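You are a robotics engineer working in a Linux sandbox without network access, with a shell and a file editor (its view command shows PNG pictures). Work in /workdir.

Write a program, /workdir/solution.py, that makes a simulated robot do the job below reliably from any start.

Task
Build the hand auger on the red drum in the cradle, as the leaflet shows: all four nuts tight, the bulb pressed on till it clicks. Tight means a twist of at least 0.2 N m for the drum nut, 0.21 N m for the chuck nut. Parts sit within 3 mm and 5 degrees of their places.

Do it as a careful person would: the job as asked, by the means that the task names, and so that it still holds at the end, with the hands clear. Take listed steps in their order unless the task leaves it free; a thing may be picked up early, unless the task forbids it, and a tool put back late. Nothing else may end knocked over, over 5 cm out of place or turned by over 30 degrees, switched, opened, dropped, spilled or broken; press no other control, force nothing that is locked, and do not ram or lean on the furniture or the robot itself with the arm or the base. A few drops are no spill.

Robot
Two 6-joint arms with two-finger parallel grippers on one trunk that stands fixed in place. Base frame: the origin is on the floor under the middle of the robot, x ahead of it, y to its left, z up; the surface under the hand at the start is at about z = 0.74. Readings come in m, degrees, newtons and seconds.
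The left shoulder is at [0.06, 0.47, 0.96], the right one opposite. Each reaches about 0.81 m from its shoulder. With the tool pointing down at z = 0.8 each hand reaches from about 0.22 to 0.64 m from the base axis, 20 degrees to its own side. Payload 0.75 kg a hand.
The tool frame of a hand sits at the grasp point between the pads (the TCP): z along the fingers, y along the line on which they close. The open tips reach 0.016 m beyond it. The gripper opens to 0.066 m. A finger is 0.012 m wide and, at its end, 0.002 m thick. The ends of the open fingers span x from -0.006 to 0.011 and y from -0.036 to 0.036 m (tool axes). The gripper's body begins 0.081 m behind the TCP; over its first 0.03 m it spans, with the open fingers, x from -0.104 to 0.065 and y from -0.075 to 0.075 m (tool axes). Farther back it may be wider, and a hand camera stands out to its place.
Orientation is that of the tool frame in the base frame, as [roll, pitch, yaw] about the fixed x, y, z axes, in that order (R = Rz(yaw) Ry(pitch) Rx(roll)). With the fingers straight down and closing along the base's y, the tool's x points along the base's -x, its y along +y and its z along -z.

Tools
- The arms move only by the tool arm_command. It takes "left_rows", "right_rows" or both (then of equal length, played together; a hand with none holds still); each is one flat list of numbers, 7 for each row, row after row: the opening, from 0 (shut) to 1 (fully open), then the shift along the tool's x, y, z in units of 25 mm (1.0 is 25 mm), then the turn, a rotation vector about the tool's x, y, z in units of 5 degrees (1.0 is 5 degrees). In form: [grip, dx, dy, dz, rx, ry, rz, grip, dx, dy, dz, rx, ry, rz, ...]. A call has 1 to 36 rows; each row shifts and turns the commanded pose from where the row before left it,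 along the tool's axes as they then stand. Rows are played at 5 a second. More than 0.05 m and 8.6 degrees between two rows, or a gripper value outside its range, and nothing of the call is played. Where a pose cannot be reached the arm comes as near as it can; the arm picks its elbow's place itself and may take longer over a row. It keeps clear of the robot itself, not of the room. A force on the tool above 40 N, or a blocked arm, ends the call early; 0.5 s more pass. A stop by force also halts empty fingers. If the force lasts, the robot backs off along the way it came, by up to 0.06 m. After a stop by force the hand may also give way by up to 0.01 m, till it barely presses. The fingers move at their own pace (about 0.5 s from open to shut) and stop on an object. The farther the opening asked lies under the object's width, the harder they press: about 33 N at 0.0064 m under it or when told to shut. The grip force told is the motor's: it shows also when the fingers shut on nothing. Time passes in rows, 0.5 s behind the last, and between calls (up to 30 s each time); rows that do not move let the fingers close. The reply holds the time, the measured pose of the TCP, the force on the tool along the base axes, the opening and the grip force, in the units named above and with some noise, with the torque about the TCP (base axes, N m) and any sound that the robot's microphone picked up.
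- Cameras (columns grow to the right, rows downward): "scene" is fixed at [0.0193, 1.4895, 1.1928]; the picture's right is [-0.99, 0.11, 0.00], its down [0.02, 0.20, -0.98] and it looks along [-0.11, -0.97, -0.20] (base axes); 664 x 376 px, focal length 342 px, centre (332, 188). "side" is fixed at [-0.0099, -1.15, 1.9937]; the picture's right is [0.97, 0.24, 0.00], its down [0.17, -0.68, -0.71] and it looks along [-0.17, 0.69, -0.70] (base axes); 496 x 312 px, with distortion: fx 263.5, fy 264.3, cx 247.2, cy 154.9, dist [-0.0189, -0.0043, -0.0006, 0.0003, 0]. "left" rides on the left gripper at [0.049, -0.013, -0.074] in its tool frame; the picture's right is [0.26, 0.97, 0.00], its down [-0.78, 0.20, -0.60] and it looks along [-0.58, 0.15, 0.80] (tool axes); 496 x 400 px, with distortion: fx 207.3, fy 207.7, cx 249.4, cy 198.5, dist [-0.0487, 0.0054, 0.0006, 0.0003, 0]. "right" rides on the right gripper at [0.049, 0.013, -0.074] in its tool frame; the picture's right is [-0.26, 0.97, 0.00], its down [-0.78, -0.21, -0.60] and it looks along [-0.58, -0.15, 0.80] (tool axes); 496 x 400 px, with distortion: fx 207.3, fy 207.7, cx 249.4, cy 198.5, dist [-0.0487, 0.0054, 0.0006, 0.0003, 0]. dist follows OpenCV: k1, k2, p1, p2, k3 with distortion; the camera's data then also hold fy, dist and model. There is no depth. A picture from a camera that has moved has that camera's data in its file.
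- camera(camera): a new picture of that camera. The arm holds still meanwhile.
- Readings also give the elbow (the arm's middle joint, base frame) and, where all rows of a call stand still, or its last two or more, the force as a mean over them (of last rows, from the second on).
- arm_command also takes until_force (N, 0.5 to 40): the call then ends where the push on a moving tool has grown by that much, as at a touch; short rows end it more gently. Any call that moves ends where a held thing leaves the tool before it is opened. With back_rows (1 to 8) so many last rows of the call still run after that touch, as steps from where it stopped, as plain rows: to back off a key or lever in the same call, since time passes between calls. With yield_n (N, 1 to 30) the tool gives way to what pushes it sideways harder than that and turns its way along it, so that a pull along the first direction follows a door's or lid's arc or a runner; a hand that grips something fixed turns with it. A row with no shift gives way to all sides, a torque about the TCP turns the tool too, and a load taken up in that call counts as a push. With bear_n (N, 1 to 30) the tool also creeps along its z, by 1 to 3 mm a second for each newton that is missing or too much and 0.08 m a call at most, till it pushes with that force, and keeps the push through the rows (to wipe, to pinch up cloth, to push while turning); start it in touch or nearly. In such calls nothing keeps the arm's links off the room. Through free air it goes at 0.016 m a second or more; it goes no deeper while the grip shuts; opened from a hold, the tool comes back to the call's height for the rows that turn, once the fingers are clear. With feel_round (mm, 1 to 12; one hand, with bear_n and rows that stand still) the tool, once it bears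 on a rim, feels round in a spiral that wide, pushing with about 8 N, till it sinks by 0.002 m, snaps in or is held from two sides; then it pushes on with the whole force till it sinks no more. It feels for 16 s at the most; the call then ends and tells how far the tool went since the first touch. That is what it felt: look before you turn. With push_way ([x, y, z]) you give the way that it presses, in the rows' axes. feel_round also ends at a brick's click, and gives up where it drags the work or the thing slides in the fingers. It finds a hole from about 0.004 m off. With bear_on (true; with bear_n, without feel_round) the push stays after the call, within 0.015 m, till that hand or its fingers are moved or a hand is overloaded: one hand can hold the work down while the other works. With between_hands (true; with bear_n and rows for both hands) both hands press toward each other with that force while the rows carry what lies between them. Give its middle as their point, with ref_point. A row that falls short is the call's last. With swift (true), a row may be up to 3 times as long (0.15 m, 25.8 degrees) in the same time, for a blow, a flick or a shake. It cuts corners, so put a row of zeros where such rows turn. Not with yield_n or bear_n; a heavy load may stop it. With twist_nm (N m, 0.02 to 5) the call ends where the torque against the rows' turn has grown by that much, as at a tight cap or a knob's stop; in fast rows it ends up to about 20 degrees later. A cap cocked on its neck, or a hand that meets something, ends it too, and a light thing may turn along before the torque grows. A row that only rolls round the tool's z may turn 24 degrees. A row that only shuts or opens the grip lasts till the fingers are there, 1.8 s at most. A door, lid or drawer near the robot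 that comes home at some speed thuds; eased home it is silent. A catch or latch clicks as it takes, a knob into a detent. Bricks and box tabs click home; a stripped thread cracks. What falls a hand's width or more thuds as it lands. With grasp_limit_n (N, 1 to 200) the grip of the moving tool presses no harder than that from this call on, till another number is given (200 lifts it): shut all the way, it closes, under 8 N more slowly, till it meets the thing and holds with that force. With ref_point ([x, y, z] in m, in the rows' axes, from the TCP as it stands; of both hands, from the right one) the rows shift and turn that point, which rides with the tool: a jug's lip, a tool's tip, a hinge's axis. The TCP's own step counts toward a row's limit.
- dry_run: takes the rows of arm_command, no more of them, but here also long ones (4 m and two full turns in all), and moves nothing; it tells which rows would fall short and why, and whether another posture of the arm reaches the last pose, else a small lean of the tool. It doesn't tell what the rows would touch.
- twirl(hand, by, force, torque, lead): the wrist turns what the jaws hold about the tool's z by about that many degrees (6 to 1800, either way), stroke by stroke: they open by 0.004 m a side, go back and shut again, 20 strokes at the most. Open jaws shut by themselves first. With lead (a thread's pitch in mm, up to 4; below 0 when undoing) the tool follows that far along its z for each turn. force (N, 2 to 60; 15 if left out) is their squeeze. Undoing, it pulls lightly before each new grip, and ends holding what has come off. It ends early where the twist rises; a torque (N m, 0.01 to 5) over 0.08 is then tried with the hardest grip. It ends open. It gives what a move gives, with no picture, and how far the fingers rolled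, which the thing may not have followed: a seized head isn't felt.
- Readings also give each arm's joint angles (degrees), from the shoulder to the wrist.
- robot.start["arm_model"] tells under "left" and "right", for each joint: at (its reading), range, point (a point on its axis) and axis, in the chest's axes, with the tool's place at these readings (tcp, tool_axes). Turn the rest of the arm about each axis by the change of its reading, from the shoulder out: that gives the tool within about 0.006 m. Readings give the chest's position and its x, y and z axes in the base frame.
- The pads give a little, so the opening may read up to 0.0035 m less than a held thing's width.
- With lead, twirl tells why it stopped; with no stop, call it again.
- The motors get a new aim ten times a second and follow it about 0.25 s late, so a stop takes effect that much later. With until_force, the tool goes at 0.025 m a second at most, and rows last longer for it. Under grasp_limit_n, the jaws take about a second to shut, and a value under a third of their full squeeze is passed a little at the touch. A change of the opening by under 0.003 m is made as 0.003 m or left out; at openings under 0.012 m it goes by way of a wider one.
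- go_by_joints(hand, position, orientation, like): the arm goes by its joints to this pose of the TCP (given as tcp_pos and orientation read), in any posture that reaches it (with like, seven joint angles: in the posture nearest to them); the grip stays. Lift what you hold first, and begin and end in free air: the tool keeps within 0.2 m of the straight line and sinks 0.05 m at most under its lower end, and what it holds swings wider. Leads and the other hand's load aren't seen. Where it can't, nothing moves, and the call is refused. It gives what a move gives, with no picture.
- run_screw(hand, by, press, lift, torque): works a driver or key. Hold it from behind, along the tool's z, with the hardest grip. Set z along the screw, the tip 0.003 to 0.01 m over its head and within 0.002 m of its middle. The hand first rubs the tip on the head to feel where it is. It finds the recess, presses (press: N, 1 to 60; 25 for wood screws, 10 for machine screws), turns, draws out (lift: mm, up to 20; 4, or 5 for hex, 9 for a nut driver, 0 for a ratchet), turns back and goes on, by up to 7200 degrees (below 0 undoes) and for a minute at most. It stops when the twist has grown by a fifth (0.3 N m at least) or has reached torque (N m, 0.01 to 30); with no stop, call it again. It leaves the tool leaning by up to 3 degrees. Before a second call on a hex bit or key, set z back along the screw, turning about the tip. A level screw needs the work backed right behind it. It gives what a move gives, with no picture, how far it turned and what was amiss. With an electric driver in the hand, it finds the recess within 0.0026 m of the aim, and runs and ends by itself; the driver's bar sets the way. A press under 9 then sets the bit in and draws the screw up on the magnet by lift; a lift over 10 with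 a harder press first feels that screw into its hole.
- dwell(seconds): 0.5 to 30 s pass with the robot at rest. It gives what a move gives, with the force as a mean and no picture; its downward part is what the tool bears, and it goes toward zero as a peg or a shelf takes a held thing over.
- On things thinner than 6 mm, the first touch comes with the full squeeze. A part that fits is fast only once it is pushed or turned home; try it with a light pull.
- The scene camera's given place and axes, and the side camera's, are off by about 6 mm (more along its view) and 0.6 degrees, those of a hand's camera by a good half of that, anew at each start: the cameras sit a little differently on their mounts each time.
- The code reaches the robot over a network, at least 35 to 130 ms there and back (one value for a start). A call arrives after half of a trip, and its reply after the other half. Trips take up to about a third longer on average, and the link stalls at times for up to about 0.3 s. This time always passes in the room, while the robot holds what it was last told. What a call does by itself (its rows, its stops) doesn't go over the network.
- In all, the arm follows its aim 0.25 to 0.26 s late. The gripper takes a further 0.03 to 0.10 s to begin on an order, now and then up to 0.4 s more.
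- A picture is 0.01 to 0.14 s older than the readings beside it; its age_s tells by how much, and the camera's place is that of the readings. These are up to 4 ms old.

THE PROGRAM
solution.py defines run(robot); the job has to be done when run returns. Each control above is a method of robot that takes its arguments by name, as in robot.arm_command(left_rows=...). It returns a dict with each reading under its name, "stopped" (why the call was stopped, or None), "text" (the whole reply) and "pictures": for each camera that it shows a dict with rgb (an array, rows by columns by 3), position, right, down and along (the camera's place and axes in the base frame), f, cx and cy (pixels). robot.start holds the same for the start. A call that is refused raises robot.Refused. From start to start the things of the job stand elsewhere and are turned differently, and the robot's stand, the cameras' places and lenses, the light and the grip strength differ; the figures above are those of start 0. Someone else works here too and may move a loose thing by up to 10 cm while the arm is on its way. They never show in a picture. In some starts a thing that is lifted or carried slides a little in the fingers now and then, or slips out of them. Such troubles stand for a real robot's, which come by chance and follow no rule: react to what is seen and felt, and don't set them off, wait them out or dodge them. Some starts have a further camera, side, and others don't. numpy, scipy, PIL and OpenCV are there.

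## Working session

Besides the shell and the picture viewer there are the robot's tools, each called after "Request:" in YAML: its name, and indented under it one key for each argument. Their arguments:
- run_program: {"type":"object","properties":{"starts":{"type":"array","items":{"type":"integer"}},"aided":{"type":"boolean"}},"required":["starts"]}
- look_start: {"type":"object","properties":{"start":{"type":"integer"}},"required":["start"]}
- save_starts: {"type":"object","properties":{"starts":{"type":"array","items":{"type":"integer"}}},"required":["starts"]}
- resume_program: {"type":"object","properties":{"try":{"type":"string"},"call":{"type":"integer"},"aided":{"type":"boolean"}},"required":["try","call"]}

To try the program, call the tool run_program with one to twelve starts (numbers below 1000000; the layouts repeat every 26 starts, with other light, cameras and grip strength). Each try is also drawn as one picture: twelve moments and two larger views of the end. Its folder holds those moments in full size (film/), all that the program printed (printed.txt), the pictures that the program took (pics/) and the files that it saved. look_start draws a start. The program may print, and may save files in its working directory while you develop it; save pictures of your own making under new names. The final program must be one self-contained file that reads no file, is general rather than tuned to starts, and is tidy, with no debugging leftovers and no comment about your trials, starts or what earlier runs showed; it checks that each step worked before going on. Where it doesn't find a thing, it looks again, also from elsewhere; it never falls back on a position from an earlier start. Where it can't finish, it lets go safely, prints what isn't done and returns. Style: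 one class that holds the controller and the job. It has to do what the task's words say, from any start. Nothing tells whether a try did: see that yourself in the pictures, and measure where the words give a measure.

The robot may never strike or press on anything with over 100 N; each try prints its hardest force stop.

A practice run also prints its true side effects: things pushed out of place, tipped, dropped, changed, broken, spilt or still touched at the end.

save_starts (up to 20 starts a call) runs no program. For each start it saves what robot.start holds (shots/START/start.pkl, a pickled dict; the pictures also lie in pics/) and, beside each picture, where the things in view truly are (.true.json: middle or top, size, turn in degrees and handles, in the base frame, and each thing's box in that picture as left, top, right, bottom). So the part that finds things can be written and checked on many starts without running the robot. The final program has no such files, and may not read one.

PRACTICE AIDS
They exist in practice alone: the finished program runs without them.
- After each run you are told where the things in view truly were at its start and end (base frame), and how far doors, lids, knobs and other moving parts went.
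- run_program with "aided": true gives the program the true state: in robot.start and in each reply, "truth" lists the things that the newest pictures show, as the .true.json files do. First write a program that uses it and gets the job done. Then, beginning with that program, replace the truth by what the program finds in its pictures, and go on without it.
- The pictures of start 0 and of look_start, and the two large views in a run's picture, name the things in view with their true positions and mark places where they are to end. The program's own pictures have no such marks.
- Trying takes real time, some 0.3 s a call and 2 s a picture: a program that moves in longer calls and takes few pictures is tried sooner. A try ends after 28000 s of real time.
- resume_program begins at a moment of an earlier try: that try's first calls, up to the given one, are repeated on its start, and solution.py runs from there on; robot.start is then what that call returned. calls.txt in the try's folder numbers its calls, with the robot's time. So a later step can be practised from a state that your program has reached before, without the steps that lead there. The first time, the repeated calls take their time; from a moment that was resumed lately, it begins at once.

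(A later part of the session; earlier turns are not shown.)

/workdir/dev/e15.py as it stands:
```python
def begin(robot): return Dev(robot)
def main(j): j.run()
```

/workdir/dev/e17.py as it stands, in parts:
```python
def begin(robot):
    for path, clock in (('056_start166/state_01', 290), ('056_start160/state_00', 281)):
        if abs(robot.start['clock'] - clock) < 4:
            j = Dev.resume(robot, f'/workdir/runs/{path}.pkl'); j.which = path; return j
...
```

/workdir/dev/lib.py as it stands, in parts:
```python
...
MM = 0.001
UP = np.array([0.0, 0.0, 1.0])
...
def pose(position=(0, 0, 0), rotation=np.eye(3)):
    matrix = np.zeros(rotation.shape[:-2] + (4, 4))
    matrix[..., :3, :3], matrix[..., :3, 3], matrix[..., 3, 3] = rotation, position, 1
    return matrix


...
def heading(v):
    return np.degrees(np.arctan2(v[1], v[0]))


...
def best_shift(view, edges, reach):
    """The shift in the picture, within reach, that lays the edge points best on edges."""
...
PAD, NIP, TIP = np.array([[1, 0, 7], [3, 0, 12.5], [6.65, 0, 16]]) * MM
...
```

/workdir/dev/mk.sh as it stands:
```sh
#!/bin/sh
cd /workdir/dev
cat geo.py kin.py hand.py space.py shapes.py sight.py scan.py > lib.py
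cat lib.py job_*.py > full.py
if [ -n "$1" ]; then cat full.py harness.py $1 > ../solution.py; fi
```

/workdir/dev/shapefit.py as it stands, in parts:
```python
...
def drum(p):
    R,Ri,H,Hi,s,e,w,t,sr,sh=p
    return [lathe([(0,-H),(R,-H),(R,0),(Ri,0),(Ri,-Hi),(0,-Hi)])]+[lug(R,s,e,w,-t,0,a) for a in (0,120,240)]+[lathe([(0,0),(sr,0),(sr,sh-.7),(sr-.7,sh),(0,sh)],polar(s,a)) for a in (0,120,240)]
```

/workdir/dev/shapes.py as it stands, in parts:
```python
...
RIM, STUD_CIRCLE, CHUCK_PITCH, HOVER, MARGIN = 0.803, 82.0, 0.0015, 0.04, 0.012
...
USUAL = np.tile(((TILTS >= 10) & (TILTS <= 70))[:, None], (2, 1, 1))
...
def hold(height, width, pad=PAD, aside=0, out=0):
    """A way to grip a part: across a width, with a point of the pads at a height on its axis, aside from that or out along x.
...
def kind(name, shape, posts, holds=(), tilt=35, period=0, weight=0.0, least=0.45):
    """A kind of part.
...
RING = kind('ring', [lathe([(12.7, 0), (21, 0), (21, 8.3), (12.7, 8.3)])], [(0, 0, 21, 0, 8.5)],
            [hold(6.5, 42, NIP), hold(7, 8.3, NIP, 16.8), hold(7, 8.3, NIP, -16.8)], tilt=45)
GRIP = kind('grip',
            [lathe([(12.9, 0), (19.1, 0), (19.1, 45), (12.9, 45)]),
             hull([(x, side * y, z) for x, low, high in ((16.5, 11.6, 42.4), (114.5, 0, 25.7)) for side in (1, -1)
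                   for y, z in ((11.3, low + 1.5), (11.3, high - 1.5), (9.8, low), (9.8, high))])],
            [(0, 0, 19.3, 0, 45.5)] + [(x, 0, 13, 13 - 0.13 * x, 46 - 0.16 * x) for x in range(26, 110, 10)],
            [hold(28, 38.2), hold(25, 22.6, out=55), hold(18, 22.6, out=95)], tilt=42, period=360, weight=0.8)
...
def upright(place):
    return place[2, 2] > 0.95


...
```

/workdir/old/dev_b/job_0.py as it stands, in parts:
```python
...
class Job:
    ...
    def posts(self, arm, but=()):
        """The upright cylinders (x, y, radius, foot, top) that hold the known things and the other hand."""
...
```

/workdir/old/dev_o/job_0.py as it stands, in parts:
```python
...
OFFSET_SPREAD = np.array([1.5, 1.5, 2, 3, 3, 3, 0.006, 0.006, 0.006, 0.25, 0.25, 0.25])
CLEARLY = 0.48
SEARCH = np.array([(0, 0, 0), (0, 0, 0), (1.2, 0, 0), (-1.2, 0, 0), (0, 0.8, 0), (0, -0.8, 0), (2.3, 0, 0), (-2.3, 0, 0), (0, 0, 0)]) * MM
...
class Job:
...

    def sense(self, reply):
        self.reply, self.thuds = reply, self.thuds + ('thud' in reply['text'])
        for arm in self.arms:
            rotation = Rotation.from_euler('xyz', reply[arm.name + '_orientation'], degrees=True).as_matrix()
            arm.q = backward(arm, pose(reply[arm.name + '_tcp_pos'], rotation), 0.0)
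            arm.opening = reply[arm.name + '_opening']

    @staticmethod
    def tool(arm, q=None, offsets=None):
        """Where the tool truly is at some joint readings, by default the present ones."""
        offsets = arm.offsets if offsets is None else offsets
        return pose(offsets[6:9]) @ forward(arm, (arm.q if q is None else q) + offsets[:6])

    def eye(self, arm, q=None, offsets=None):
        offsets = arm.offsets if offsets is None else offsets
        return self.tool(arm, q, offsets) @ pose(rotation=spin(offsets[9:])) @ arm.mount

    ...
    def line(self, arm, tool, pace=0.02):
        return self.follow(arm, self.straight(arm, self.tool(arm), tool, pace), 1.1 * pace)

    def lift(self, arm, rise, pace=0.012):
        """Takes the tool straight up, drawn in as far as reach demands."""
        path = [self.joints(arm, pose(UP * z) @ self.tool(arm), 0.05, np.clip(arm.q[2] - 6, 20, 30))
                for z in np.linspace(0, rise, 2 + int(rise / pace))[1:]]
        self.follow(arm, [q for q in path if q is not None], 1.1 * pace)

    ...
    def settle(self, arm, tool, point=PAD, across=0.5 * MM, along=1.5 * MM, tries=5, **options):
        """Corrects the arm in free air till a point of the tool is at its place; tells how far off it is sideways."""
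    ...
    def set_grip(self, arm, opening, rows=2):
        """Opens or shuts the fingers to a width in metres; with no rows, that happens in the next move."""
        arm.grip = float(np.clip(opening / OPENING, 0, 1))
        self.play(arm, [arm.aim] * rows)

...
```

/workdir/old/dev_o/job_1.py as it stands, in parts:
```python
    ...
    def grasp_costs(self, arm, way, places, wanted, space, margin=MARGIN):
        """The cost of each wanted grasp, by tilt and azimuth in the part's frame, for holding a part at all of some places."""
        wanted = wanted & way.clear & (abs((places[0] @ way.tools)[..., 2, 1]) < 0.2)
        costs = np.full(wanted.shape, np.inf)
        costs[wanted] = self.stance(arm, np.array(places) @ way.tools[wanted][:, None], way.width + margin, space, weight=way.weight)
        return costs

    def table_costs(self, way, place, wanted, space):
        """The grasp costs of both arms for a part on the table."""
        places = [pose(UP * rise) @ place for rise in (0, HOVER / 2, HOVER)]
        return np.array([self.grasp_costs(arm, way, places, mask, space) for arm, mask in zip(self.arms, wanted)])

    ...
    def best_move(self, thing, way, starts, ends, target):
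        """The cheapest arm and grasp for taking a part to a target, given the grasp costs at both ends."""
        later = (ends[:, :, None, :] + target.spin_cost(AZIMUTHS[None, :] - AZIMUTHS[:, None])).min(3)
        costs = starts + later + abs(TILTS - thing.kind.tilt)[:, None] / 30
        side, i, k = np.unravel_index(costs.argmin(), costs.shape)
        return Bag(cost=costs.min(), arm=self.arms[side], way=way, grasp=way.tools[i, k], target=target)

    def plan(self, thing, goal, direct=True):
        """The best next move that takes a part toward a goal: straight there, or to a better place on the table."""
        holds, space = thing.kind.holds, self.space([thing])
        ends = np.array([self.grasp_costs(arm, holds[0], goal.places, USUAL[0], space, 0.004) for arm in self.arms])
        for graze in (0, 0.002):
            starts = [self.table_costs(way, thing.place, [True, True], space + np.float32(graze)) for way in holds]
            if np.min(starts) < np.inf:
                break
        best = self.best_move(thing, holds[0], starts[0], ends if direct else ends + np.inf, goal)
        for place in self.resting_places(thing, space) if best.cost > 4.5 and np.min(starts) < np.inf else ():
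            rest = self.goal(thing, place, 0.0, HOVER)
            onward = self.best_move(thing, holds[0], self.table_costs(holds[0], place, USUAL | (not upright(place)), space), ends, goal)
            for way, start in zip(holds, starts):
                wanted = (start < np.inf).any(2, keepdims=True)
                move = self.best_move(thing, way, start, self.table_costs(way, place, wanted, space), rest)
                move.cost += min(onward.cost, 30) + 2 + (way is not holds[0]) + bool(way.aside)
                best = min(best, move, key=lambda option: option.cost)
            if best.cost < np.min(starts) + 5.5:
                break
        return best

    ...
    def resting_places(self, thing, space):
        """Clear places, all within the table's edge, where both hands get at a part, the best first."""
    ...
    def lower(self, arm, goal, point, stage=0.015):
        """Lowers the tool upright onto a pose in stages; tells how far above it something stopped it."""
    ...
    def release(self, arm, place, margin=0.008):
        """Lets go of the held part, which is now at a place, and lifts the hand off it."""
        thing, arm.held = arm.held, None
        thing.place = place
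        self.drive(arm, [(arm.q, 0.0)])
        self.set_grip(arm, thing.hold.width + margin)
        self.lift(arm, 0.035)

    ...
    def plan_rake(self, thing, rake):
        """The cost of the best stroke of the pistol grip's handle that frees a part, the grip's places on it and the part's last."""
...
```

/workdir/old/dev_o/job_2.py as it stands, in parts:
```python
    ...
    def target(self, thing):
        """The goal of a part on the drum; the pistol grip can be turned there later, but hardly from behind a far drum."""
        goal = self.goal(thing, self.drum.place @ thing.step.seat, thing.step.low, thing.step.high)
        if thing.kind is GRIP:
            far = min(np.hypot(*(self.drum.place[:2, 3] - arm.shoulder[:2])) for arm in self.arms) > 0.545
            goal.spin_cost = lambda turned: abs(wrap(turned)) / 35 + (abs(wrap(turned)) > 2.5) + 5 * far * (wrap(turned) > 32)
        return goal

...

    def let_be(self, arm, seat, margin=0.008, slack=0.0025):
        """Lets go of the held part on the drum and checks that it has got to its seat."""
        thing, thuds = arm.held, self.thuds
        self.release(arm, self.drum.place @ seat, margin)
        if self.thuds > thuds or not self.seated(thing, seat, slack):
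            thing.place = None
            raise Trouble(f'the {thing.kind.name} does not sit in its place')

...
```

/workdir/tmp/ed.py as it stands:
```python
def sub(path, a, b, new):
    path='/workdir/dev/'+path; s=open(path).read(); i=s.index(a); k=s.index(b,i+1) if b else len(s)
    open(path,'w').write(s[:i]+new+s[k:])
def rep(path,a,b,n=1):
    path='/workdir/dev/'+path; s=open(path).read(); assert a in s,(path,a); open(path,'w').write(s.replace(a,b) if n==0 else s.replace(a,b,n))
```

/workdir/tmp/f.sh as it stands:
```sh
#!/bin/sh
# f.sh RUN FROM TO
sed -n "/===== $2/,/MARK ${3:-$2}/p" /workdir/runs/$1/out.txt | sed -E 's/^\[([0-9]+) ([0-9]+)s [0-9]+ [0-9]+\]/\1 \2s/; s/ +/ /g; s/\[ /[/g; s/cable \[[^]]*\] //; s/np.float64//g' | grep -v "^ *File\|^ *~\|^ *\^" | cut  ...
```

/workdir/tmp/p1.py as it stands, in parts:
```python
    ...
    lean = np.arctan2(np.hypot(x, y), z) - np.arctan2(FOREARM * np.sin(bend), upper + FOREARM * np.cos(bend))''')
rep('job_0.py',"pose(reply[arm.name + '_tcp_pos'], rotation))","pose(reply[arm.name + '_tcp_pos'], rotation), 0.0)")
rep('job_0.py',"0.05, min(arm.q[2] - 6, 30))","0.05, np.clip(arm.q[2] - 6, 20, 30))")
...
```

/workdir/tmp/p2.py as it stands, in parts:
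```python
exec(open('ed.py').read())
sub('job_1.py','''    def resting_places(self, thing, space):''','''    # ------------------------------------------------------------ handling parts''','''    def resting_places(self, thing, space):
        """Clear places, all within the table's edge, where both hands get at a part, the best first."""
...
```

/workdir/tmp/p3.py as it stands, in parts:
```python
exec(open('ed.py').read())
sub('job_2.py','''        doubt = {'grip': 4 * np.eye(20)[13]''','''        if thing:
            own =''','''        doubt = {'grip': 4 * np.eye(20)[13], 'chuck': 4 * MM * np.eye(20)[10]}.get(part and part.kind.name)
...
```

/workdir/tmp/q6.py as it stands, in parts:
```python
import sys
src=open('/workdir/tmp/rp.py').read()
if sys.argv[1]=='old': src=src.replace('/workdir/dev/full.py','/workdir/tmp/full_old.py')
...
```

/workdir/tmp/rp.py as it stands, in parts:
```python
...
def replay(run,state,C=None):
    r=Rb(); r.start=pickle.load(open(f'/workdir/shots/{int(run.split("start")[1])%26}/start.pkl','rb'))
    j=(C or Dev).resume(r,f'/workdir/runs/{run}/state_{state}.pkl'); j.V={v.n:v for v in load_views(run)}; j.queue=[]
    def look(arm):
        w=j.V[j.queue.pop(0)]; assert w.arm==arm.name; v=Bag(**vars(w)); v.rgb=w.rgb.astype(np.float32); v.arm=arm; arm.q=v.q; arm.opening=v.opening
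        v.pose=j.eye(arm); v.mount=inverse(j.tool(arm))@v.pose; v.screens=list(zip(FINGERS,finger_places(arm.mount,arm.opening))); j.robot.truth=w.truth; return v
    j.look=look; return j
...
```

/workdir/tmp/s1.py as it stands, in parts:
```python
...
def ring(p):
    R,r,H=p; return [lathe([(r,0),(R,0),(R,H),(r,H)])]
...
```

View /workdir/tmp/v.png

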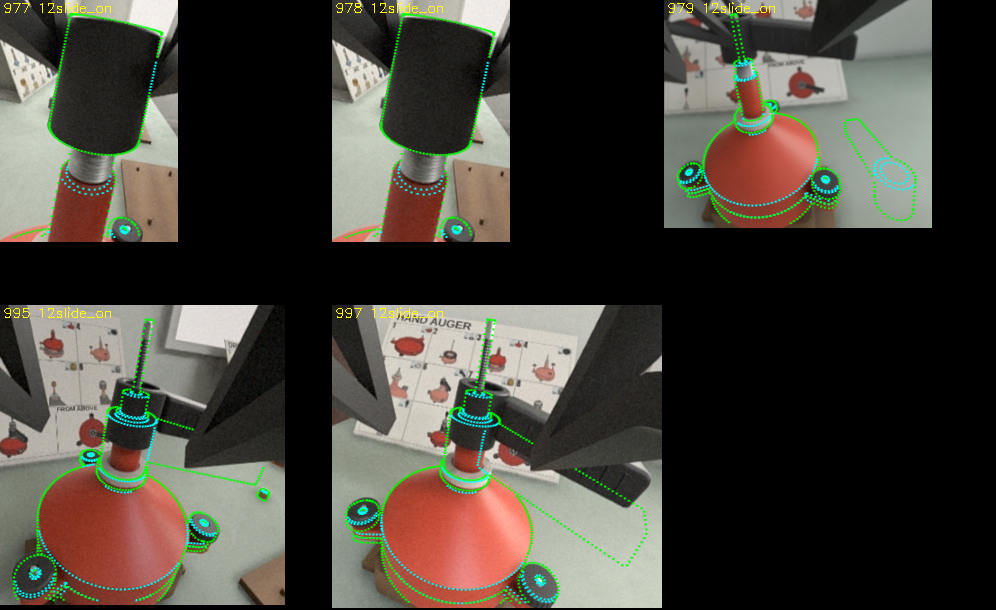

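```bash
cd /workdir; for s in 185 188 189 191 193; do echo == $s; grep -B9 -A1 TROUBLE runs/059_start$s/out.txt | sed -E 's/^\[([0-9]+) ([0-9]+)s [0-9]+ [0-9]+\]/\1 \2s/; s/ +/ /g; s/\[ /[/g; s/cable \[[^]]*\] //' | cut -c1-190; done; grep -h "stopped" runs/059_*/out.txt | cut -c1-120
```

```text
== 185
92 201s MARK 00
92 201s ===== 01gather
92 201s MARK 01
92 201s ===== 02seat_coil coil
97 243s find coil moved [-1. 0. 0.] 0.59 
97 243s plan coil [585. 178. 737.] left cost 2.29 hold 0 tilt 45 az -5 direct
99 246s confirm True [0.2 0.1 1.6] [0.9] 
101 248s confirm True [0.4 -0.1 -0.7] [0.86 0.95] 
 [106] stopped: stopped in row 7 (left hand): the held thing left the tool; the commanded pose is now the measured o
106 255s TROUBLE the coil slipped out of the fingers ['seat_coil', 'present', 'fetch', 'pick', 'lift', 'follow', 'drive', 'play']
106 255s recover [None, None]
== 188
119 290s ===== 03gather
119 290s MARK 03
119 290s ===== 04seat_cover cover
123 307s find cover moved [-2. 1. 5.] 0.92 
123 307s plan cover [356. 404. 746.] left cost 0.76 hold 0 tilt 30 az 125 direct
125 321s confirm True [2.8 0.2 -3.5] [0.82] 
127 323s confirm True [0.1 0. -0.5] [0.81 0.86] 
131 329s grasp 0.6 0.85 open 0.0241 27.7 lean [-0.5 -0.1] yaw 30 0
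 [132] stopped: stopped in row 6 (left hand): the held thing left the tool; the commanded pose is now the measured o
132 332s TROUBLE the cover slipped out of the fingers ['seat_cover', 'present', 'bring', 'bring', 'travel', 'follow', 'drive', 'play']
132 332s recover [None, None]
== 189
905 1966s inspect [-0.4 -0.5 1.9] [-0.1 -0. -2. ] [0.83 0.69 0.83] seat 125.9 None
905 1966s MARK 14
905 1966s ===== 15slide_on chuck
910 1980s find chuck moved [-1. -1. -0.] 0.72 
910 1980s plan chuck [305. -57. 752.] left cost 0.71 hold 0 tilt 30 az -125 direct
913 1993s confirm True [0.2 -1.1 -2.3] [0.88] 
915 1995s confirm True [-0.2 -0.3 -0.7] [0.86 0.86] 
919 2000s grasp 0.5 0.78 open 0.0308 29.9 lean [-0.7 0.1] 
 [920] stopped: stopped in row 9 (left hand): the held thing left the tool; the commanded pose is now the measured o
920 2002s TROUBLE the chuck slipped out of the fingers ['slide_on', 'present', 'bring', 'bring', 'travel', 'follow', 'drive', 'play']
920 2002s recover [None, None]
== 191
761 1764s inspect [-0.6 -0. 1.8] [0. 0.1 -1.9] [0.84 0.81 0.94] seat 125.0 None
761 1764s MARK 14
761 1764s ===== 15slide_on chuck
765 1775s find chuck moved [-0. -0. 0.] 0.68 
765 1775s plan chuck [322. 62. 742.] left cost 0.54 hold 0 tilt 30 az 95 direct
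767 1783s confirm True [0.5 -0.3 -0.9] [0.75] 
769 1785s confirm True [0.1 -0.4 -0.2] [0.73 0.87] 
773 1789s grasp 0.3 0.7 open 0.0307 32.4 lean [0.3 -0.2] 
 [774] stopped: stopped in row 6 (left hand): the held thing left the tool; the commanded pose is now the measured o
774 1793s TROUBLE the chuck slipped out of the fingers ['slide_on', 'present', 'bring', 'bring', 'travel', 'follow', 'drive', 'play']
774 1793s recover [None, None]
== 193
599 1411s inspect [-1.1 0.5 0.9] [-0.2 0.3 -1.5] [0.86 0.79 0.95] seat 55.4 None
599 1411s MARK 11
599 1411s ===== 12slide_on grip
604 1424s find grip moved [-2. 2. 2.] 0.7 
604 1424s plan grip [559. -147. 742.] right cost 3.73 hold 0 tilt 30 az 53 ('via', array([500., -40., 740.]), array([0., 0., 1.]))
606 1433s confirm True [1.2 0.8 -2.3] [0.9] 
608 1435s confirm True [-0. 0.1 0.1] [0.89 0.87] 
613 1440s grasp 2.8 0.82 open 0.0378 32.9 lean [0.4 0.1] yaw 88 0
 [614] stopped: stopped in row 7 (right hand): the held thing left the tool; the commanded pose is now the measured 
614 1443s TROUBLE the grip slipped out of the fingers ['slide_on', 'present', 'fetch', 'put_back', 'bring', 'bring', 'travel', 'follow', 'drive', 'play']
614 1443s recover [None, None]
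  [106] stopped: stopped in row 7 (left hand): the held thing left the tool; the commanded pose is now the measured o
  [132] stopped: stopped in row 6 (left hand): the held thing left the tool; the commanded pose is now the measured o
  [920] stopped: stopped in row 9 (left hand): the held thing left the tool; the commanded pose is now the measured o
  [774] stopped: stopped in row 6 (left hand): the held thing left the tool; the commanded pose is now the measured o
  [410] stopped: stopped in row 2 (right hand): the held thing left the tool; the commanded pose is now the measured 
  [614] stopped: stopped in row 7 (right hand): the held thing left the tool; the commanded pose is now the measured 
```

```bash
cd /workdir; sed -n 1,12p dev/shapes.py; sed -n '/^COVER/,/^GRIP/p' dev/shapes.py; grep -n "^TIP\|^PAD\|TIP, " dev/hand.py dev/shapes.py | head; for s in 182 183 184 185 186 187 188 189 190 191 192 193; do echo $s lowers $(awk '/=====/{if(n)printf "%s:%d ",n,c; n=substr($6,1,2); c=0} / lower /{c++} END{printf "%s:%d",n,c}' runs/059_start$s/out.txt | sed -E 's/[0-9]+:0 ?//g'); done
```

```text
# ---------------------------------------------------------------- the parts (mm, from the middle of each one's foot)

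RIM, STUD_CIRCLE, CHUCK_PITCH, HOVER, MARGIN = 0.803, 82.0, 0.0015, 0.04, 0.012
NUT_SEAT, STUD_TOP, COLLAR, SHOULDER, NECK_TOP, CABLE_TOP = 0.0043, 0.0193, 0.0547, 0.1105, 0.1259, 0.177
LUGS, HANDLE, CABLE_SLACK = (0, 120, 240), -111, {'cover': 0.6 * MM, 'collet': 0.25 * MM}
TILTS, AZIMUTHS = np.arange(-45, 141, 5), np.arange(0, 360, 5)
ATTITUDES = np.array([[attitude(azimuth, tilt) for azimuth in AZIMUTHS] for tilt in TILTS])
USUAL = np.tile(((TILTS >= 10) & (TILTS <= 70))[:, None], (2, 1, 1))


COVER = kind('cover',
             [lathe([(0, 0), (67, 0), (67, 15.3), (18.5, 50.3), (18.5, 54.7), (12.1, 54.7), (12.1, 110.5), (9.6, 110.5),
                     (9.6, 125.9), (4, 125.9), (4, 90), (0, 90)])]
             + [lug(azimuth, 0, 4.3) for azimuth in LUGS]
             + [lathe([(0, 4.3), (3.4, 4.3), (3.4, 4.31), (0, 4.31)], polar(STUD_CIRCLE, azimuth)) for azimuth in LUGS],
             [(0, 0, radius, 0, 15.3 + 0.72 * (68.5 - radius)) for radius in (67, 64, 61, 57, 53, 48, 43, 37, 31, 24)]
             + [(0, 0, 18.5, 0, 55), (0, 0, 12.1, 0, 111), (0, 0, 9.6, 0, 126)] + around(10, 0, 4.5),
             [hold(97, 24.2)], tilt=45, period=120, weight=1.0)
RING = kind('ring', [lathe([(12.7, 0), (21, 0), (21, 8.3), (12.7, 8.3)])], [(0, 0, 21, 0, 8.5)],
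            [hold(6.5, 42, NIP), hold(7, 8.3, NIP, 16.8), hold(7, 8.3, NIP, -16.8)], tilt=45)
GRIP = kind('grip',
dev/hand.py:36:PAD, NIP, TIP = np.array([[1, 0, 7], [3, 0, 12.5], [6.65, 0, 16]]) * MM
182 lowers 02:1 04:5 05:2 06:2 07:1 11:2 12:3 14:2 15:2 17:1
183 lowers 02:1 04:4 05:1 06:1 07:3 11:3 12:3
184 lowers 02:1 04:7 05:1 06:1 07:1 11:2 12:3 14:2 15:2 17:1
185 lowers 02:1 03:1 04:4 05:2 06:1 07:1 11:2 12:3 14:2 15:2 17:2
186 lowers 02:1 04:4 05:11 06:1 07:1 11:23
187 lowers 01:1 02:1 04:5 05:1 06:1 07:1 11:2 12:2 14:2 15:2 17:2
188 lowers 02:1 04:9 05:1 06:1 07:1 11:2 12:2 14:2 15:2 17:1
189 lowers 01:1 02:1 04:4 05:6 06:1 07:1 11:2 12:3 14:2 15:2 17:1
190 lowers 02:1 04:7 05:1 06:3 07:1 11:2 12:2 14:2 15:2 17:2
191 lowers 02:1 04:5 05:1 06:1 07:1 11:2 12:3 14:9 15:3 17:1
192 lowers 02:1 04:4 05:1 06:1 07:1 11:2 12:2 14:2 15:2 17:1
193 lowers 01:1 02:1 04:4 05:1 06:2 07:1 11:2 12:3 14:2 15:2 17:1
```

```bash
cd /workdir; sh tmp/f.sh 059_start186 05 05 170 | grep -v "confirm" | cut -d' ' -f1,3- | head -50; sh tmp/f.sh 059_start189 05 05 170 | grep -v "confirm" | cut -d' ' -f1,3- | head -24;  sh tmp/f.sh 059_start191 14 14 170 | grep -v "confirm\|grasp" | cut -d' ' -f1,3- | head -24
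```

```text
244 ===== 05start_nut nut
248 find nut moved [-1. 1. -2.] 0.8 
248 plan nut [399. 61. 740.] left cost 2.07 hold 0 tilt 40 az 50 direct
256 grasp 1.1 0.88 open 0.0232 33.4 lean [-0.4 -1. ] 
259 grasp 0.8 0.82 open 0.0232 33.5 lean [0. -0.4] 
259 bring az -76 q [-25. 53. 49. -36. 57. 65.] turned -125
261 grasp 0.3 0.82 open 0.0232 33.1 lean [-0.2 -0.3] 
262 inspect [2.6 0.4 1.1] [-0.1 -0. -0.2] part [0. -0. -0.1] [0. 0. -0.] [0.7 0. 0.84]
267 lower [0.3 -0.2 0.5] -> [-0.1 0.9 -9.9] foot z 18.3 F [-10.1, 5.8, 7.5]
269 grasp 0.1 0.8 open 0.0232 32.7 lean [0.5 0.1] 
270 inspect [2.5 0.6 1.3] [-0.1 0.1 -0.1] part [0. 0. -0.] [0. 0. -0.] [0.74 0. 0.8 ]
275 lower [0.2 0.2 1.3] -> [-0.2 0.8 -10.4] foot z 18.9 F [0.6, -0.5, 5.7]
277 grasp 0.1 0.82 open 0.0232 32.4 lean [0.1 0.1] 
278 inspect [2.6 0.5 1.1] [-0.1 0. -0.5] part [0. 0. -0.] [0. -0. -0.] [0.63 0. 0.8 ]
284 lower [0.3 -0.3 0.1] -> [0.3 -0.5 -10. ] foot z 18.4 F [-11.7, 5.8, 7.2]
286 grasp 0.1 0.79 open 0.0232 33.0 lean [-0.4 0.2] 
287 inspect [2.6 0.3 1.2] [-0.1 0.1 -0.4] part [0. -0. 0.] [0. 0. -0.] [0.69 0. 0.82]
292 lower [0.3 -0.1 0.4] -> [-0.1 0.6 -10.3] foot z 18.6 F [-6.6, 4.5, 4.4]
294 grasp 0.1 0.8 open 0.0232 32.8 lean [0. -0.1] 
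295 inspect [2.7 0.3 1.2] [-0.1 0. -0.5] part [-0. -0. 0.] [-0. -0.1 0. ] [0.67 0. 0.8 ]
298 lower [0.2 -0. -1. ] -> [-2.2 1.1 -11.5] foot z 19.9 F [6.3, -1.2, 7.2]
300 grasp 0.1 0.84 open 0.0232 32.5 lean [-0.1 0.2] 
301 inspect [2.7 0.1 1.2] [-0.1 0.1 -0.5] part [0. -0.1 -0. ] [0. -0. -0.] [0.65 0. 0.81]
308 lower [0.1 0.3 -0.4] -> [-1.2 1. -10.6] foot z 18.9 F [-10.4, 6.0, 7.4]
310 grasp 0.5 0.84 open 0.0232 33.6 lean [0.5 -1.1] 
311 inspect [2.5 0.3 1.1] [-0.1 0.1 -0.6] part [0. -0. -0.] [0. 0.2 -0. ] [0.69 0. 0.84]
317 lower [0.2 0.9 0.2] -> [-0.9 0.8 -15.4] foot z 23.6 F [5.6, -2.7, 3.8]
319 grasp 0.3 0.83 open 0.0232 32.6 lean [0.5 -0.3] 
320 inspect [2.5 0.3 1.2] [-0.1 0.1 -0.6] part [-0. 0. 0.] [-0. 0.1 0. ] [0.67 0. 0.84]
326 lower [-0.3 -0. -1.1] -> [-0.9 0.3 -15.4] foot z 23.9 F [-9.1, 4.2, 2.8]
328 grasp 0.2 0.8 open 0.0232 33.6 lean [-0.1 0.4] 
329 inspect [2.7 0.1 1. ] [-0.1 0. -0.5] part [-0. -0. -0.] [0. -0. -0.] [0.68 0. 0.79]
337 lower [0.4 0.1 -0.3] -> [-1.4 0.4 -11.9] foot z 20.2 F [0.8, 0.1, 4.0]
337 TROUBLE the nut does not go on ['start_nut', 'dock']
337 recover ['nut', None]
341 grasp 0.3 0.63 open 0.0232 33.1 lean [0.2 0. ] 
341 bring az 31 q [-65. 50. 70. 44. 73. -114.] turned -20
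345 lower [0.4 0.1 -0.3] -> [-2.9 2.3 -7.7] foot z -63.4 F [-7.0, 13.1, 12.4]
353 find nut moved [3. -2. 1.] 0.78 
353 plan nut [403. 59. 740.] left cost 2.07 hold 0 tilt 40 az 50 direct
364 grasp 1.1 0.81 open 0.0238 33.3 lean [-0.1 -1.1] 
367 grasp 0.6 0.76 open 0.0238 33.5 lean [-0.3 0. ] 
367 bring az -80 q [-25. 56. 43. -37. 61. 68.] turned -150
369 grasp 0.4 0.79 open 0.0238 33.3 lean [0. -0.1] 
370 inspect [2.6 0.2 1.3] [-0.1 0.1 -0.4] part [0. 0. -0.1] [0. 0.1 -0. ] [0.68 0. 0.79]
376 lower [0.3 0.2 -1.2] -> [0.8 -0.2 -2.3] foot z 10.7 F [1.6, 1.3, 8.1]
381 inspect [-0.3 0.6 1.1] [-0.1 0. -0.3] [0.88 0.69 0.89] seat 10.4 None
381 plan roll left [54.96 44. 1. ]
384 inspect [0.2 1.1 -0. ] [0. -0. -0.] [0.77 0. 0. ] seat 9.8 None
410 MARK 05
211 ===== 05start_nut nut
216 find nut moved [-2. -1. 1.] 0.93 
216 plan nut [457. -69. 742.] left cost 1.87 hold 0 tilt 40 az -10 direct
225 grasp 0.9 0.85 open 0.0234 29.7 lean [0.1 0. ] 
228 grasp 0.7 0.85 open 0.0234 29.6 lean [-0. -0.3] 
228 bring az -105 q [-24. 57. 43. -41. 74. 83.] turned -95
230 grasp 0.3 0.72 open 0.0234 30.5 lean [0.1 0.2] 
231 inspect [2.9 -0.8 1.7] [-0.1 -0. -0.4] part [0. 0.1 -0.1] [0. -0. -0.] [0.52 0. 0.73]
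238 lower [-0.7 0.7 -0.5] -> [-0.1 -0. -10.4] foot z 19.4 F [-5.7, 3.8, 7.9]
240 grasp 0.1 0.71 open 0.0234 29.5 lean [0. 0.1] 
241 inspect [2.3 -0.9 1.5] [-0. -0. -0.7] part [-0. 0. -0.] [-0. 0. 0.] [0.59 0. 0.71]
248 lower [1.2 -0.3 1.8] -> [-0.4 0.1 -10.4] foot z 19.2 F [0.3, 0.7, 7.8]
250 grasp 0.4 0.75 open 0.0234 30.2 lean [0.1 -0.8] 
251 inspect [2.2 -0.8 1.5] [-0. 0.1 -0.7] part [0. -0. -0.] [-0. 0. 0.] [0.51 0. 0.77]
259 lower [-0.7 -0. -1.1] -> [-2.1 1.1 -12. ] foot z 20.7 F [-6.0, 4.2, 5.9]
261 grasp 0.3 0.76 open 0.0234 29.5 lean [0.4 0.4] 
262 inspect [2.5 -1. 1.5] [0. 0. -0.1] part [-0. -0. 0.] [-0. -0. 0.] [0.52 0. 0.75]
266 lower [-0.1 -0.3 -1.2] -> [-2.7 1.7 -11.6] foot z 20.4 F [17.5, -6.1, 9.9]
268 grasp 0.1 0.73 open 0.0234 29.9 lean [-0.1 -0. ] 
269 inspect [1.5 -0.3 0.4] [-0. 0.1 -0.5] part [-0. -0.1 0.1] [0. -0. -0.] [0.6 0. 0.75]
278 lower [-1.4 0.7 -2.2] -> [-0.8 1. -11.9] foot z 19.5 F [-21.2, 11.1, 7.0]
280 grasp 0.4 0.74 open 0.0234 29.9 lean [0.2 -0.4] 
281 inspect [2.2 -0.3 1.5] [-0. -0. -0.8] part [0. -0. -0.] [-0. 0. 0.] [0.49 0. 0.75]
290 lower [-0.9 0.4 -1.6] -> [-0.5 0.6 -2.9] foot z 11.7 F [-14.9, 7.4, 4.7]
647 ===== 14slide_on collet
656 find collet moved [0. 0. 0.] 0.89 
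656 plan collet [310. 199. 740.] left cost 1.27 hold 0 tilt 35 az 90 direct
668 bring az -35 q [-38. 10. 93. 2. 42. -7.] turned -125
673 inspect [1.4 -0.7 0.9] [0.2 0.1 -1.7] part [0.1 -0. -0.2] [-0. -0. 0.] wit [1.1 0.4 -0.1] [0.81 0.92 0.93 0.88 0.4 0.64]
679 lower [-0.1 -0.1 -0.2] -> [0.1 0.2 -6.6] foot z 175.5 F [-2.1, 1.0, 8.1]
683 inspect [1.4 -1. 0.6] [0.2 0.1 -1.8] part [0.1 -0. -0.2] [-0. 0. 0.] wit [1.1 -0.1 -0.8] [0.82 0.54 0.92 0.88 0.7 0.7 ]
690 lower [0.1 -0.6 -1.5] -> [-1.1 0.7 -7.9] foot z 176.5 F [-2.0, 1.9, 8.6]
694 inspect [1.3 -1.1 0.5] [0.2 0.1 -1.8] part [0.1 -0. -0.2] [-0. 0.1 0. ] wit [0.7 -0.2 -0.8] [0.79 0.58 0.9 0.87 0.67 0.84]
701 lower [0.6 0. -1.8] -> [-1.4 1.2 -8.1] foot z 176.6 F [1.5, -0.8, 9.5]
705 inspect [1.4 -0.9 0.5] [0.2 0.1 -1.7] part [0.1 0. -0.1] [-0. 0.2 0. ] wit [1.3 0. -0.6] [0.79 0.69 0.85 0.89 0.63 0.72]
712 lower [-0.1 0.5 -0.6] -> [-1.3 0.9 -6.7] foot z 175.2 F [-2.1, 1.6, 10.4]
716 inspect [1.4 -0.8 0.6] [0.3 0.1 -1.7] part [0.1 0. -0.2] [-0. 0.2 0. ] wit [1. 0.2 -0.7] [0.79 0.65 0.86 0.87 0.72 0.71]
722 lower [-0.2 0.2 -0.8] -> [-1.1 0.6 -7.7] foot z 176.2 F [1.0, 0.0, 10.7]
726 inspect [1.3 -1.1 0.6] [0.2 0.2 -1.7] part [0.1 -0. -0.2] [-0. 0.2 0. ] wit [0.9 -0.3 -0.5] [0.81 0.59 0.83 0.89 0.7 0.85]
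732 lower [0.3 0.2 -0.8] -> [-1.3 0.8 -6.8] foot z 175.4 F [0.6, -1.5, 11.3]
736 inspect [1.4 -1.1 0.8] [0.2 0.2 -1.8] part [0.1 -0. -0.2] [0. 0.3 -0. ] wit [1.2 -0.2 -0.6] [0.78 0.74 0.83 0.88 0.73 0.79]
743 lower [0. 0.3 -1.3] -> [-2.2 1.4 -7.5] foot z 176.3 F [2.5, -0.3, 10.2]
747 inspect [1.2 -1. 0.8] [0.1 0. -1.7] part [0.1 -0. -0.1] [0. 0.3 -0. ] wit [1. -0.3 -0.6] [0.81 0.81 0.83 0.89 0.78 0.75]
751 lower [0. -0.3 -0.1] -> [-0.4 0.4 0.6] foot z 168.1 F [2.0, -1.6, 5.3]
755 lower [0. -0.3 -0.1] -> [-0.7 0.6 -4. ] foot z 126.6 F [2.3, -0.9, 10.4]
761 inspect [-0.6 -0. 1.8] [0. 0.1 -1.9] [0.84 0.81 0.94] seat 125.0 None
761 MARK 14
```

```bash
cd /workdir/tmp; cat > p4.py <<'E'
exec(open('ed.py').read())
sub('job_1.py','''    def plan(self, thing, goal, direct=True):''','''    @staticmethod
    def goal(''','''    def best_shift(self, thing, starts, rest, space):
        """The cheapest move of a part to another place on the table, given the grasp costs for each sort of hold."""
        moves = [self.best_move(thing, way, start, self.table_costs(way, rest.place, (start < np.inf).any(2, keepdims=True), space), rest)
                 for way, start in zip(thing.kind.holds, starts)]
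        for k, move in enumerate(moves):
            move.cost += 2 + bool(k) + bool(move.way.aside)
        return min(moves, key=lambda move: move.cost)

    def plan(self, thing, goal, direct=True):
        """The best next move that takes a part toward a goal: straight there, or by way of one or two places on the table."""
        holds, space, shifts = thing.kind.holds, self.space([thing]), []
        ends = np.array([self.grasp_costs(arm, holds[0], goal.places, USUAL[0], space, 0.004) for arm in self.arms])
        for graze in (0, 0.002):
            starts = [self.table_costs(way, thing.place, [True, True], space + np.float32(graze)) for way in holds]
            if np.min(starts) < np.inf:
                break
        best = self.best_move(thing, holds[0], starts[0], ends if direct else ends + np.inf, goal)
        for place in self.resting_places(thing, space) if best.cost > 4.5 and np.min(starts) < np.inf else ():
            move = self.best_shift(thing, starts, self.goal(thing, place, 0.0, HOVER), space)
            later = self.table_costs(holds[0], place, USUAL | (not upright(place)), space)
            move.onward = self.best_move(thing, holds[0], later, ends, goal).cost
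            move.cost += min(move.onward, DEAD_END)
            best, shifts = min(best, move, key=lambda option: option.cost), shifts + [move]
            if best.cost < np.min(starts) + 5.5:
                break
        lasts = sorted((move for move in shifts if move.onward < DEAD_END), key=lambda move: move.onward)[:5]
        for move in sorted(shifts, key=lambda move: move.cost) if best.cost > DEAD_END and lasts else ():
            later = [self.table_costs(way, move.target.place, [move.cost < np.inf] * 2, space) for way in holds]
            if any(self.best_shift(thing, later, last.target, space).cost < 10 for last in lasts):
                return move
        return best

''')
rep('job_0.py','CLEARLY = 0.48','CLEARLY, DEAD_END = 0.48, 30')
sub('job_2.py','''    def let_be(self, arm, seat''','''        if self.thuds > thuds or''','''    def push_home(self, arm, thing, place):
        """Pushes the pistol grip, which hangs on the neck at a place, down to its seat with the fingertips on its sleeve."""
        rotation, top = self.tool(arm)[:3, :3], place[:3, 3] + UP * GRIP.posts[0, 4]
        tool = pose(top - rotation @ TIP, rotation)
        self.line(arm, pose(UP * 0.008) @ tool, 0.01)
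        self.set_grip(arm, GRIP.width - 0.007)
        self.settle(arm, pose(UP * 0.005) @ tool, TIP, MM, tries=3)
        for _ in range(2):
            self.lower(arm, pose(UP * ((thing.place - place)[2, 3] - 0.003)) @ tool, TIP, 0.012)
        self.set_grip(arm, GRIP.width + 0.008)
        self.lift(arm, 0.025)

    def let_be(self, arm, seat, margin=0.008, slack=0.0025):
        """Lets go of the held part on the drum and checks that it has got to its seat."""
        thing, thuds, place = arm.held, self.thuds, self.tool(arm) @ arm.held.grasp
        self.release(arm, self.drum.place @ seat, margin)
        if thing.kind is GRIP and (place - thing.place)[2, 3] > 0.006:
            self.push_home(arm, thing, place)
''')
E
python3 p4.py; cd ..; sh dev/mk.sh e15.py; cat > tmp/q4.py <<'E'
exec(open('/workdir/tmp/rp.py').read())
for run,st in (('059_start186','10'),('056_start160','10'),('056_start160','03')):
    j=replay(run,st); print(run,st)
    g=j.thing(GRIP); ring=j.thing(RING)
    if run[2]=='9': ring.place=pose([.607,.09,.742]); g.place[:3,3]=[.643,-.131,.742]
    cost,places,end=j.plan_rake(ring,g)
    if cost==np.inf: continue
    goal=j.goal(g,places[0],0.0,0.03); goal.places+=places[1:]
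    for k in range(5):
        r=j.plan(g,goal); print('   yaw',round(heading(r.target.place[:3,0])))
        if r.target is goal or r.cost==np.inf: break
        g.place=r.target.place
E
python3 tmp/q4.py | sed 's/np.float64//g; s/np.int64//g; s/[()]//g' | cut -c1-300; sed -n '/^def kind/,/^def /p' dev/shapes.py
```

```text
059_start186 10
[855 0s 5 5]   plan rake 1.39 6 [623.5 -54.6 743. ] [96, 89] end [605.1 129.9 742. ]
[855 0s 8 8] plan grip [ 643. -131.  742.] right cost 32.69 hold 0 tilt 35 az 27 'via', array[420.,  20., 740.], array[0., 0., 1.]
   yaw 180
[855 0s 10 10] plan grip [420.  20. 740.] left cost 4.86 hold 0 tilt 25 az -25 'via', array[360.,  40., 740.], array[0., 0., 1.]
   yaw 60
[855 0s 10 10] plan grip [360.  40. 740.] right cost 1.89 hold 0 tilt 40 az 25 direct
   yaw 96
056_start160 10
[701 0s 6 6]   plan rake 1.02 7 [606.6 -55.5 743.3] [90, 90] end [606.6 140.  742.3]
[701 0s 9 9] plan grip [ 649. -132.  740.] right cost 32.69 hold 0 tilt 35 az 27 'via', array[420.,  20., 740.], array[0., 0., 1.]
   yaw 180
[701 0s 17 17] plan grip [420.  20. 740.] left cost 6.06 hold 0 tilt 15 az -15 'via', array[380.,  40., 740.], array[0., 0., 1.]
   yaw 60
[701 0s 17 17] plan grip [380.  40. 740.] right cost 2.92 hold 0 tilt 50 az 30 direct
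   yaw 90
056_start160 03
[170 0s 6 6]   plan rake 1.02 7 [606.6 -55.5 743.3] [90, 90] end [606.6 140.  742.3]
[170 0s 8 8] plan grip [ 649. -132.  740.] right cost 32.68 hold 0 tilt 35 az 32 'via', array[440.,  20., 740.], array[0., 0., 1.]
   yaw 180
[170 0s 12 12] plan grip [440.  20. 740.] left cost 7.56 hold 2 tilt 35 az -5 'via', array[420., 120., 740.], array[0., 0., 1.]
   yaw 60
[170 0s 12 12] plan grip [420. 120. 740.] right cost 2.49 hold 0 tilt 50 az 30 direct
   yaw 90
def kind(name, shape, posts, holds=(), tilt=35, period=0, weight=0.0, least=0.45):
    """A kind of part.

    Posts are upright cylinders (x, y, radius, foot, top) that hold it, for keeping clear. It is built in with the first of its
    holds, best with the hand at that tilt; the others get it out of tight places. It looks the same after a turn by its period.
    A close look must rate it at least so well.
    """
    posts = np.array(posts, float) * MM
    for way in holds:
        body = np.vstack([hand_points(1, way.width + MARGIN), BODY_POINTS[-1][-60:]])
        way.weight = weight
        way.clear = np.array([[bool(way.aside) or misses(carry(tool, body), posts) for tool in row[:None if period == 360 else 1]]
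                              for row in way.tools])
    return Bag(name=name, shape=shape, posts=posts, holds=holds, width=holds and holds[0].width, tilt=tilt, period=period,
               weight=weight, least=least, bulk=posts[0, 2] + 0.02 * (period == 360))


def around(radius, low, high):
```

```bash
cd /workdir; ls; ls dev; wc -l dev/*.py; cat dev/mk.sh
```

```text
dev
old
pics
runs
shots
solution.py
start0
tmp
__pycache__
base.py
dbg.py
e1.py
e10.py
e11.py
e12.py
e13.py
e14.py
e15.py
e16.py
e17.py
e2.py
e3.py
e4.py
e5.py
e6.py
e7.py
e8.py
e9.py
full.py
geo.py
hand.py
harness.py
harness_old.py
job_0.py
job_1.py
job_2.py
job_3.py
job_4.py
job_5.py
kin.py
lib.py
mk.sh
scan.py
shapefit.py
shapes.py
sight.py
space.py
t1.py
    74 dev/base.py
    34 dev/dbg.py
    27 dev/e1.py
    17 dev/e10.py
    18 dev/e11.py
     8 dev/e12.py
    26 dev/e13.py
    54 dev/e14.py
     2 dev/e15.py
    24 dev/e16.py
     9 dev/e17.py
    18 dev/e2.py
    16 dev/e3.py
    15 dev/e4.py
    20 dev/e5.py
    29 dev/e6.py
     9 dev/e7.py
    21 dev/e8.py
    20 dev/e9.py
  2303 dev/full.py
   326 dev/geo.py
   100 dev/hand.py
   127 dev/harness.py
   211 dev/harness_old.py
   341 dev/job_0.py
   318 dev/job_1.py
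   294 dev/job_2.py
   202 dev/job_3.py
   126 dev/job_4.py
    77 dev/job_5.py
    85 dev/kin.py
   945 dev/lib.py
   245 dev/scan.py
    45 dev/shapefit.py
   125 dev/shapes.py
    29 dev/sight.py
    35 dev/space.py
    59 dev/t1.py
  6434 total
#!/bin/sh
cd /workdir/dev
cat geo.py kin.py hand.py space.py shapes.py sight.py scan.py > lib.py
cat lib.py job_*.py > full.py
if [ -n "$1" ]; then cat full.py harness.py $1 > ../solution.py; fi
```

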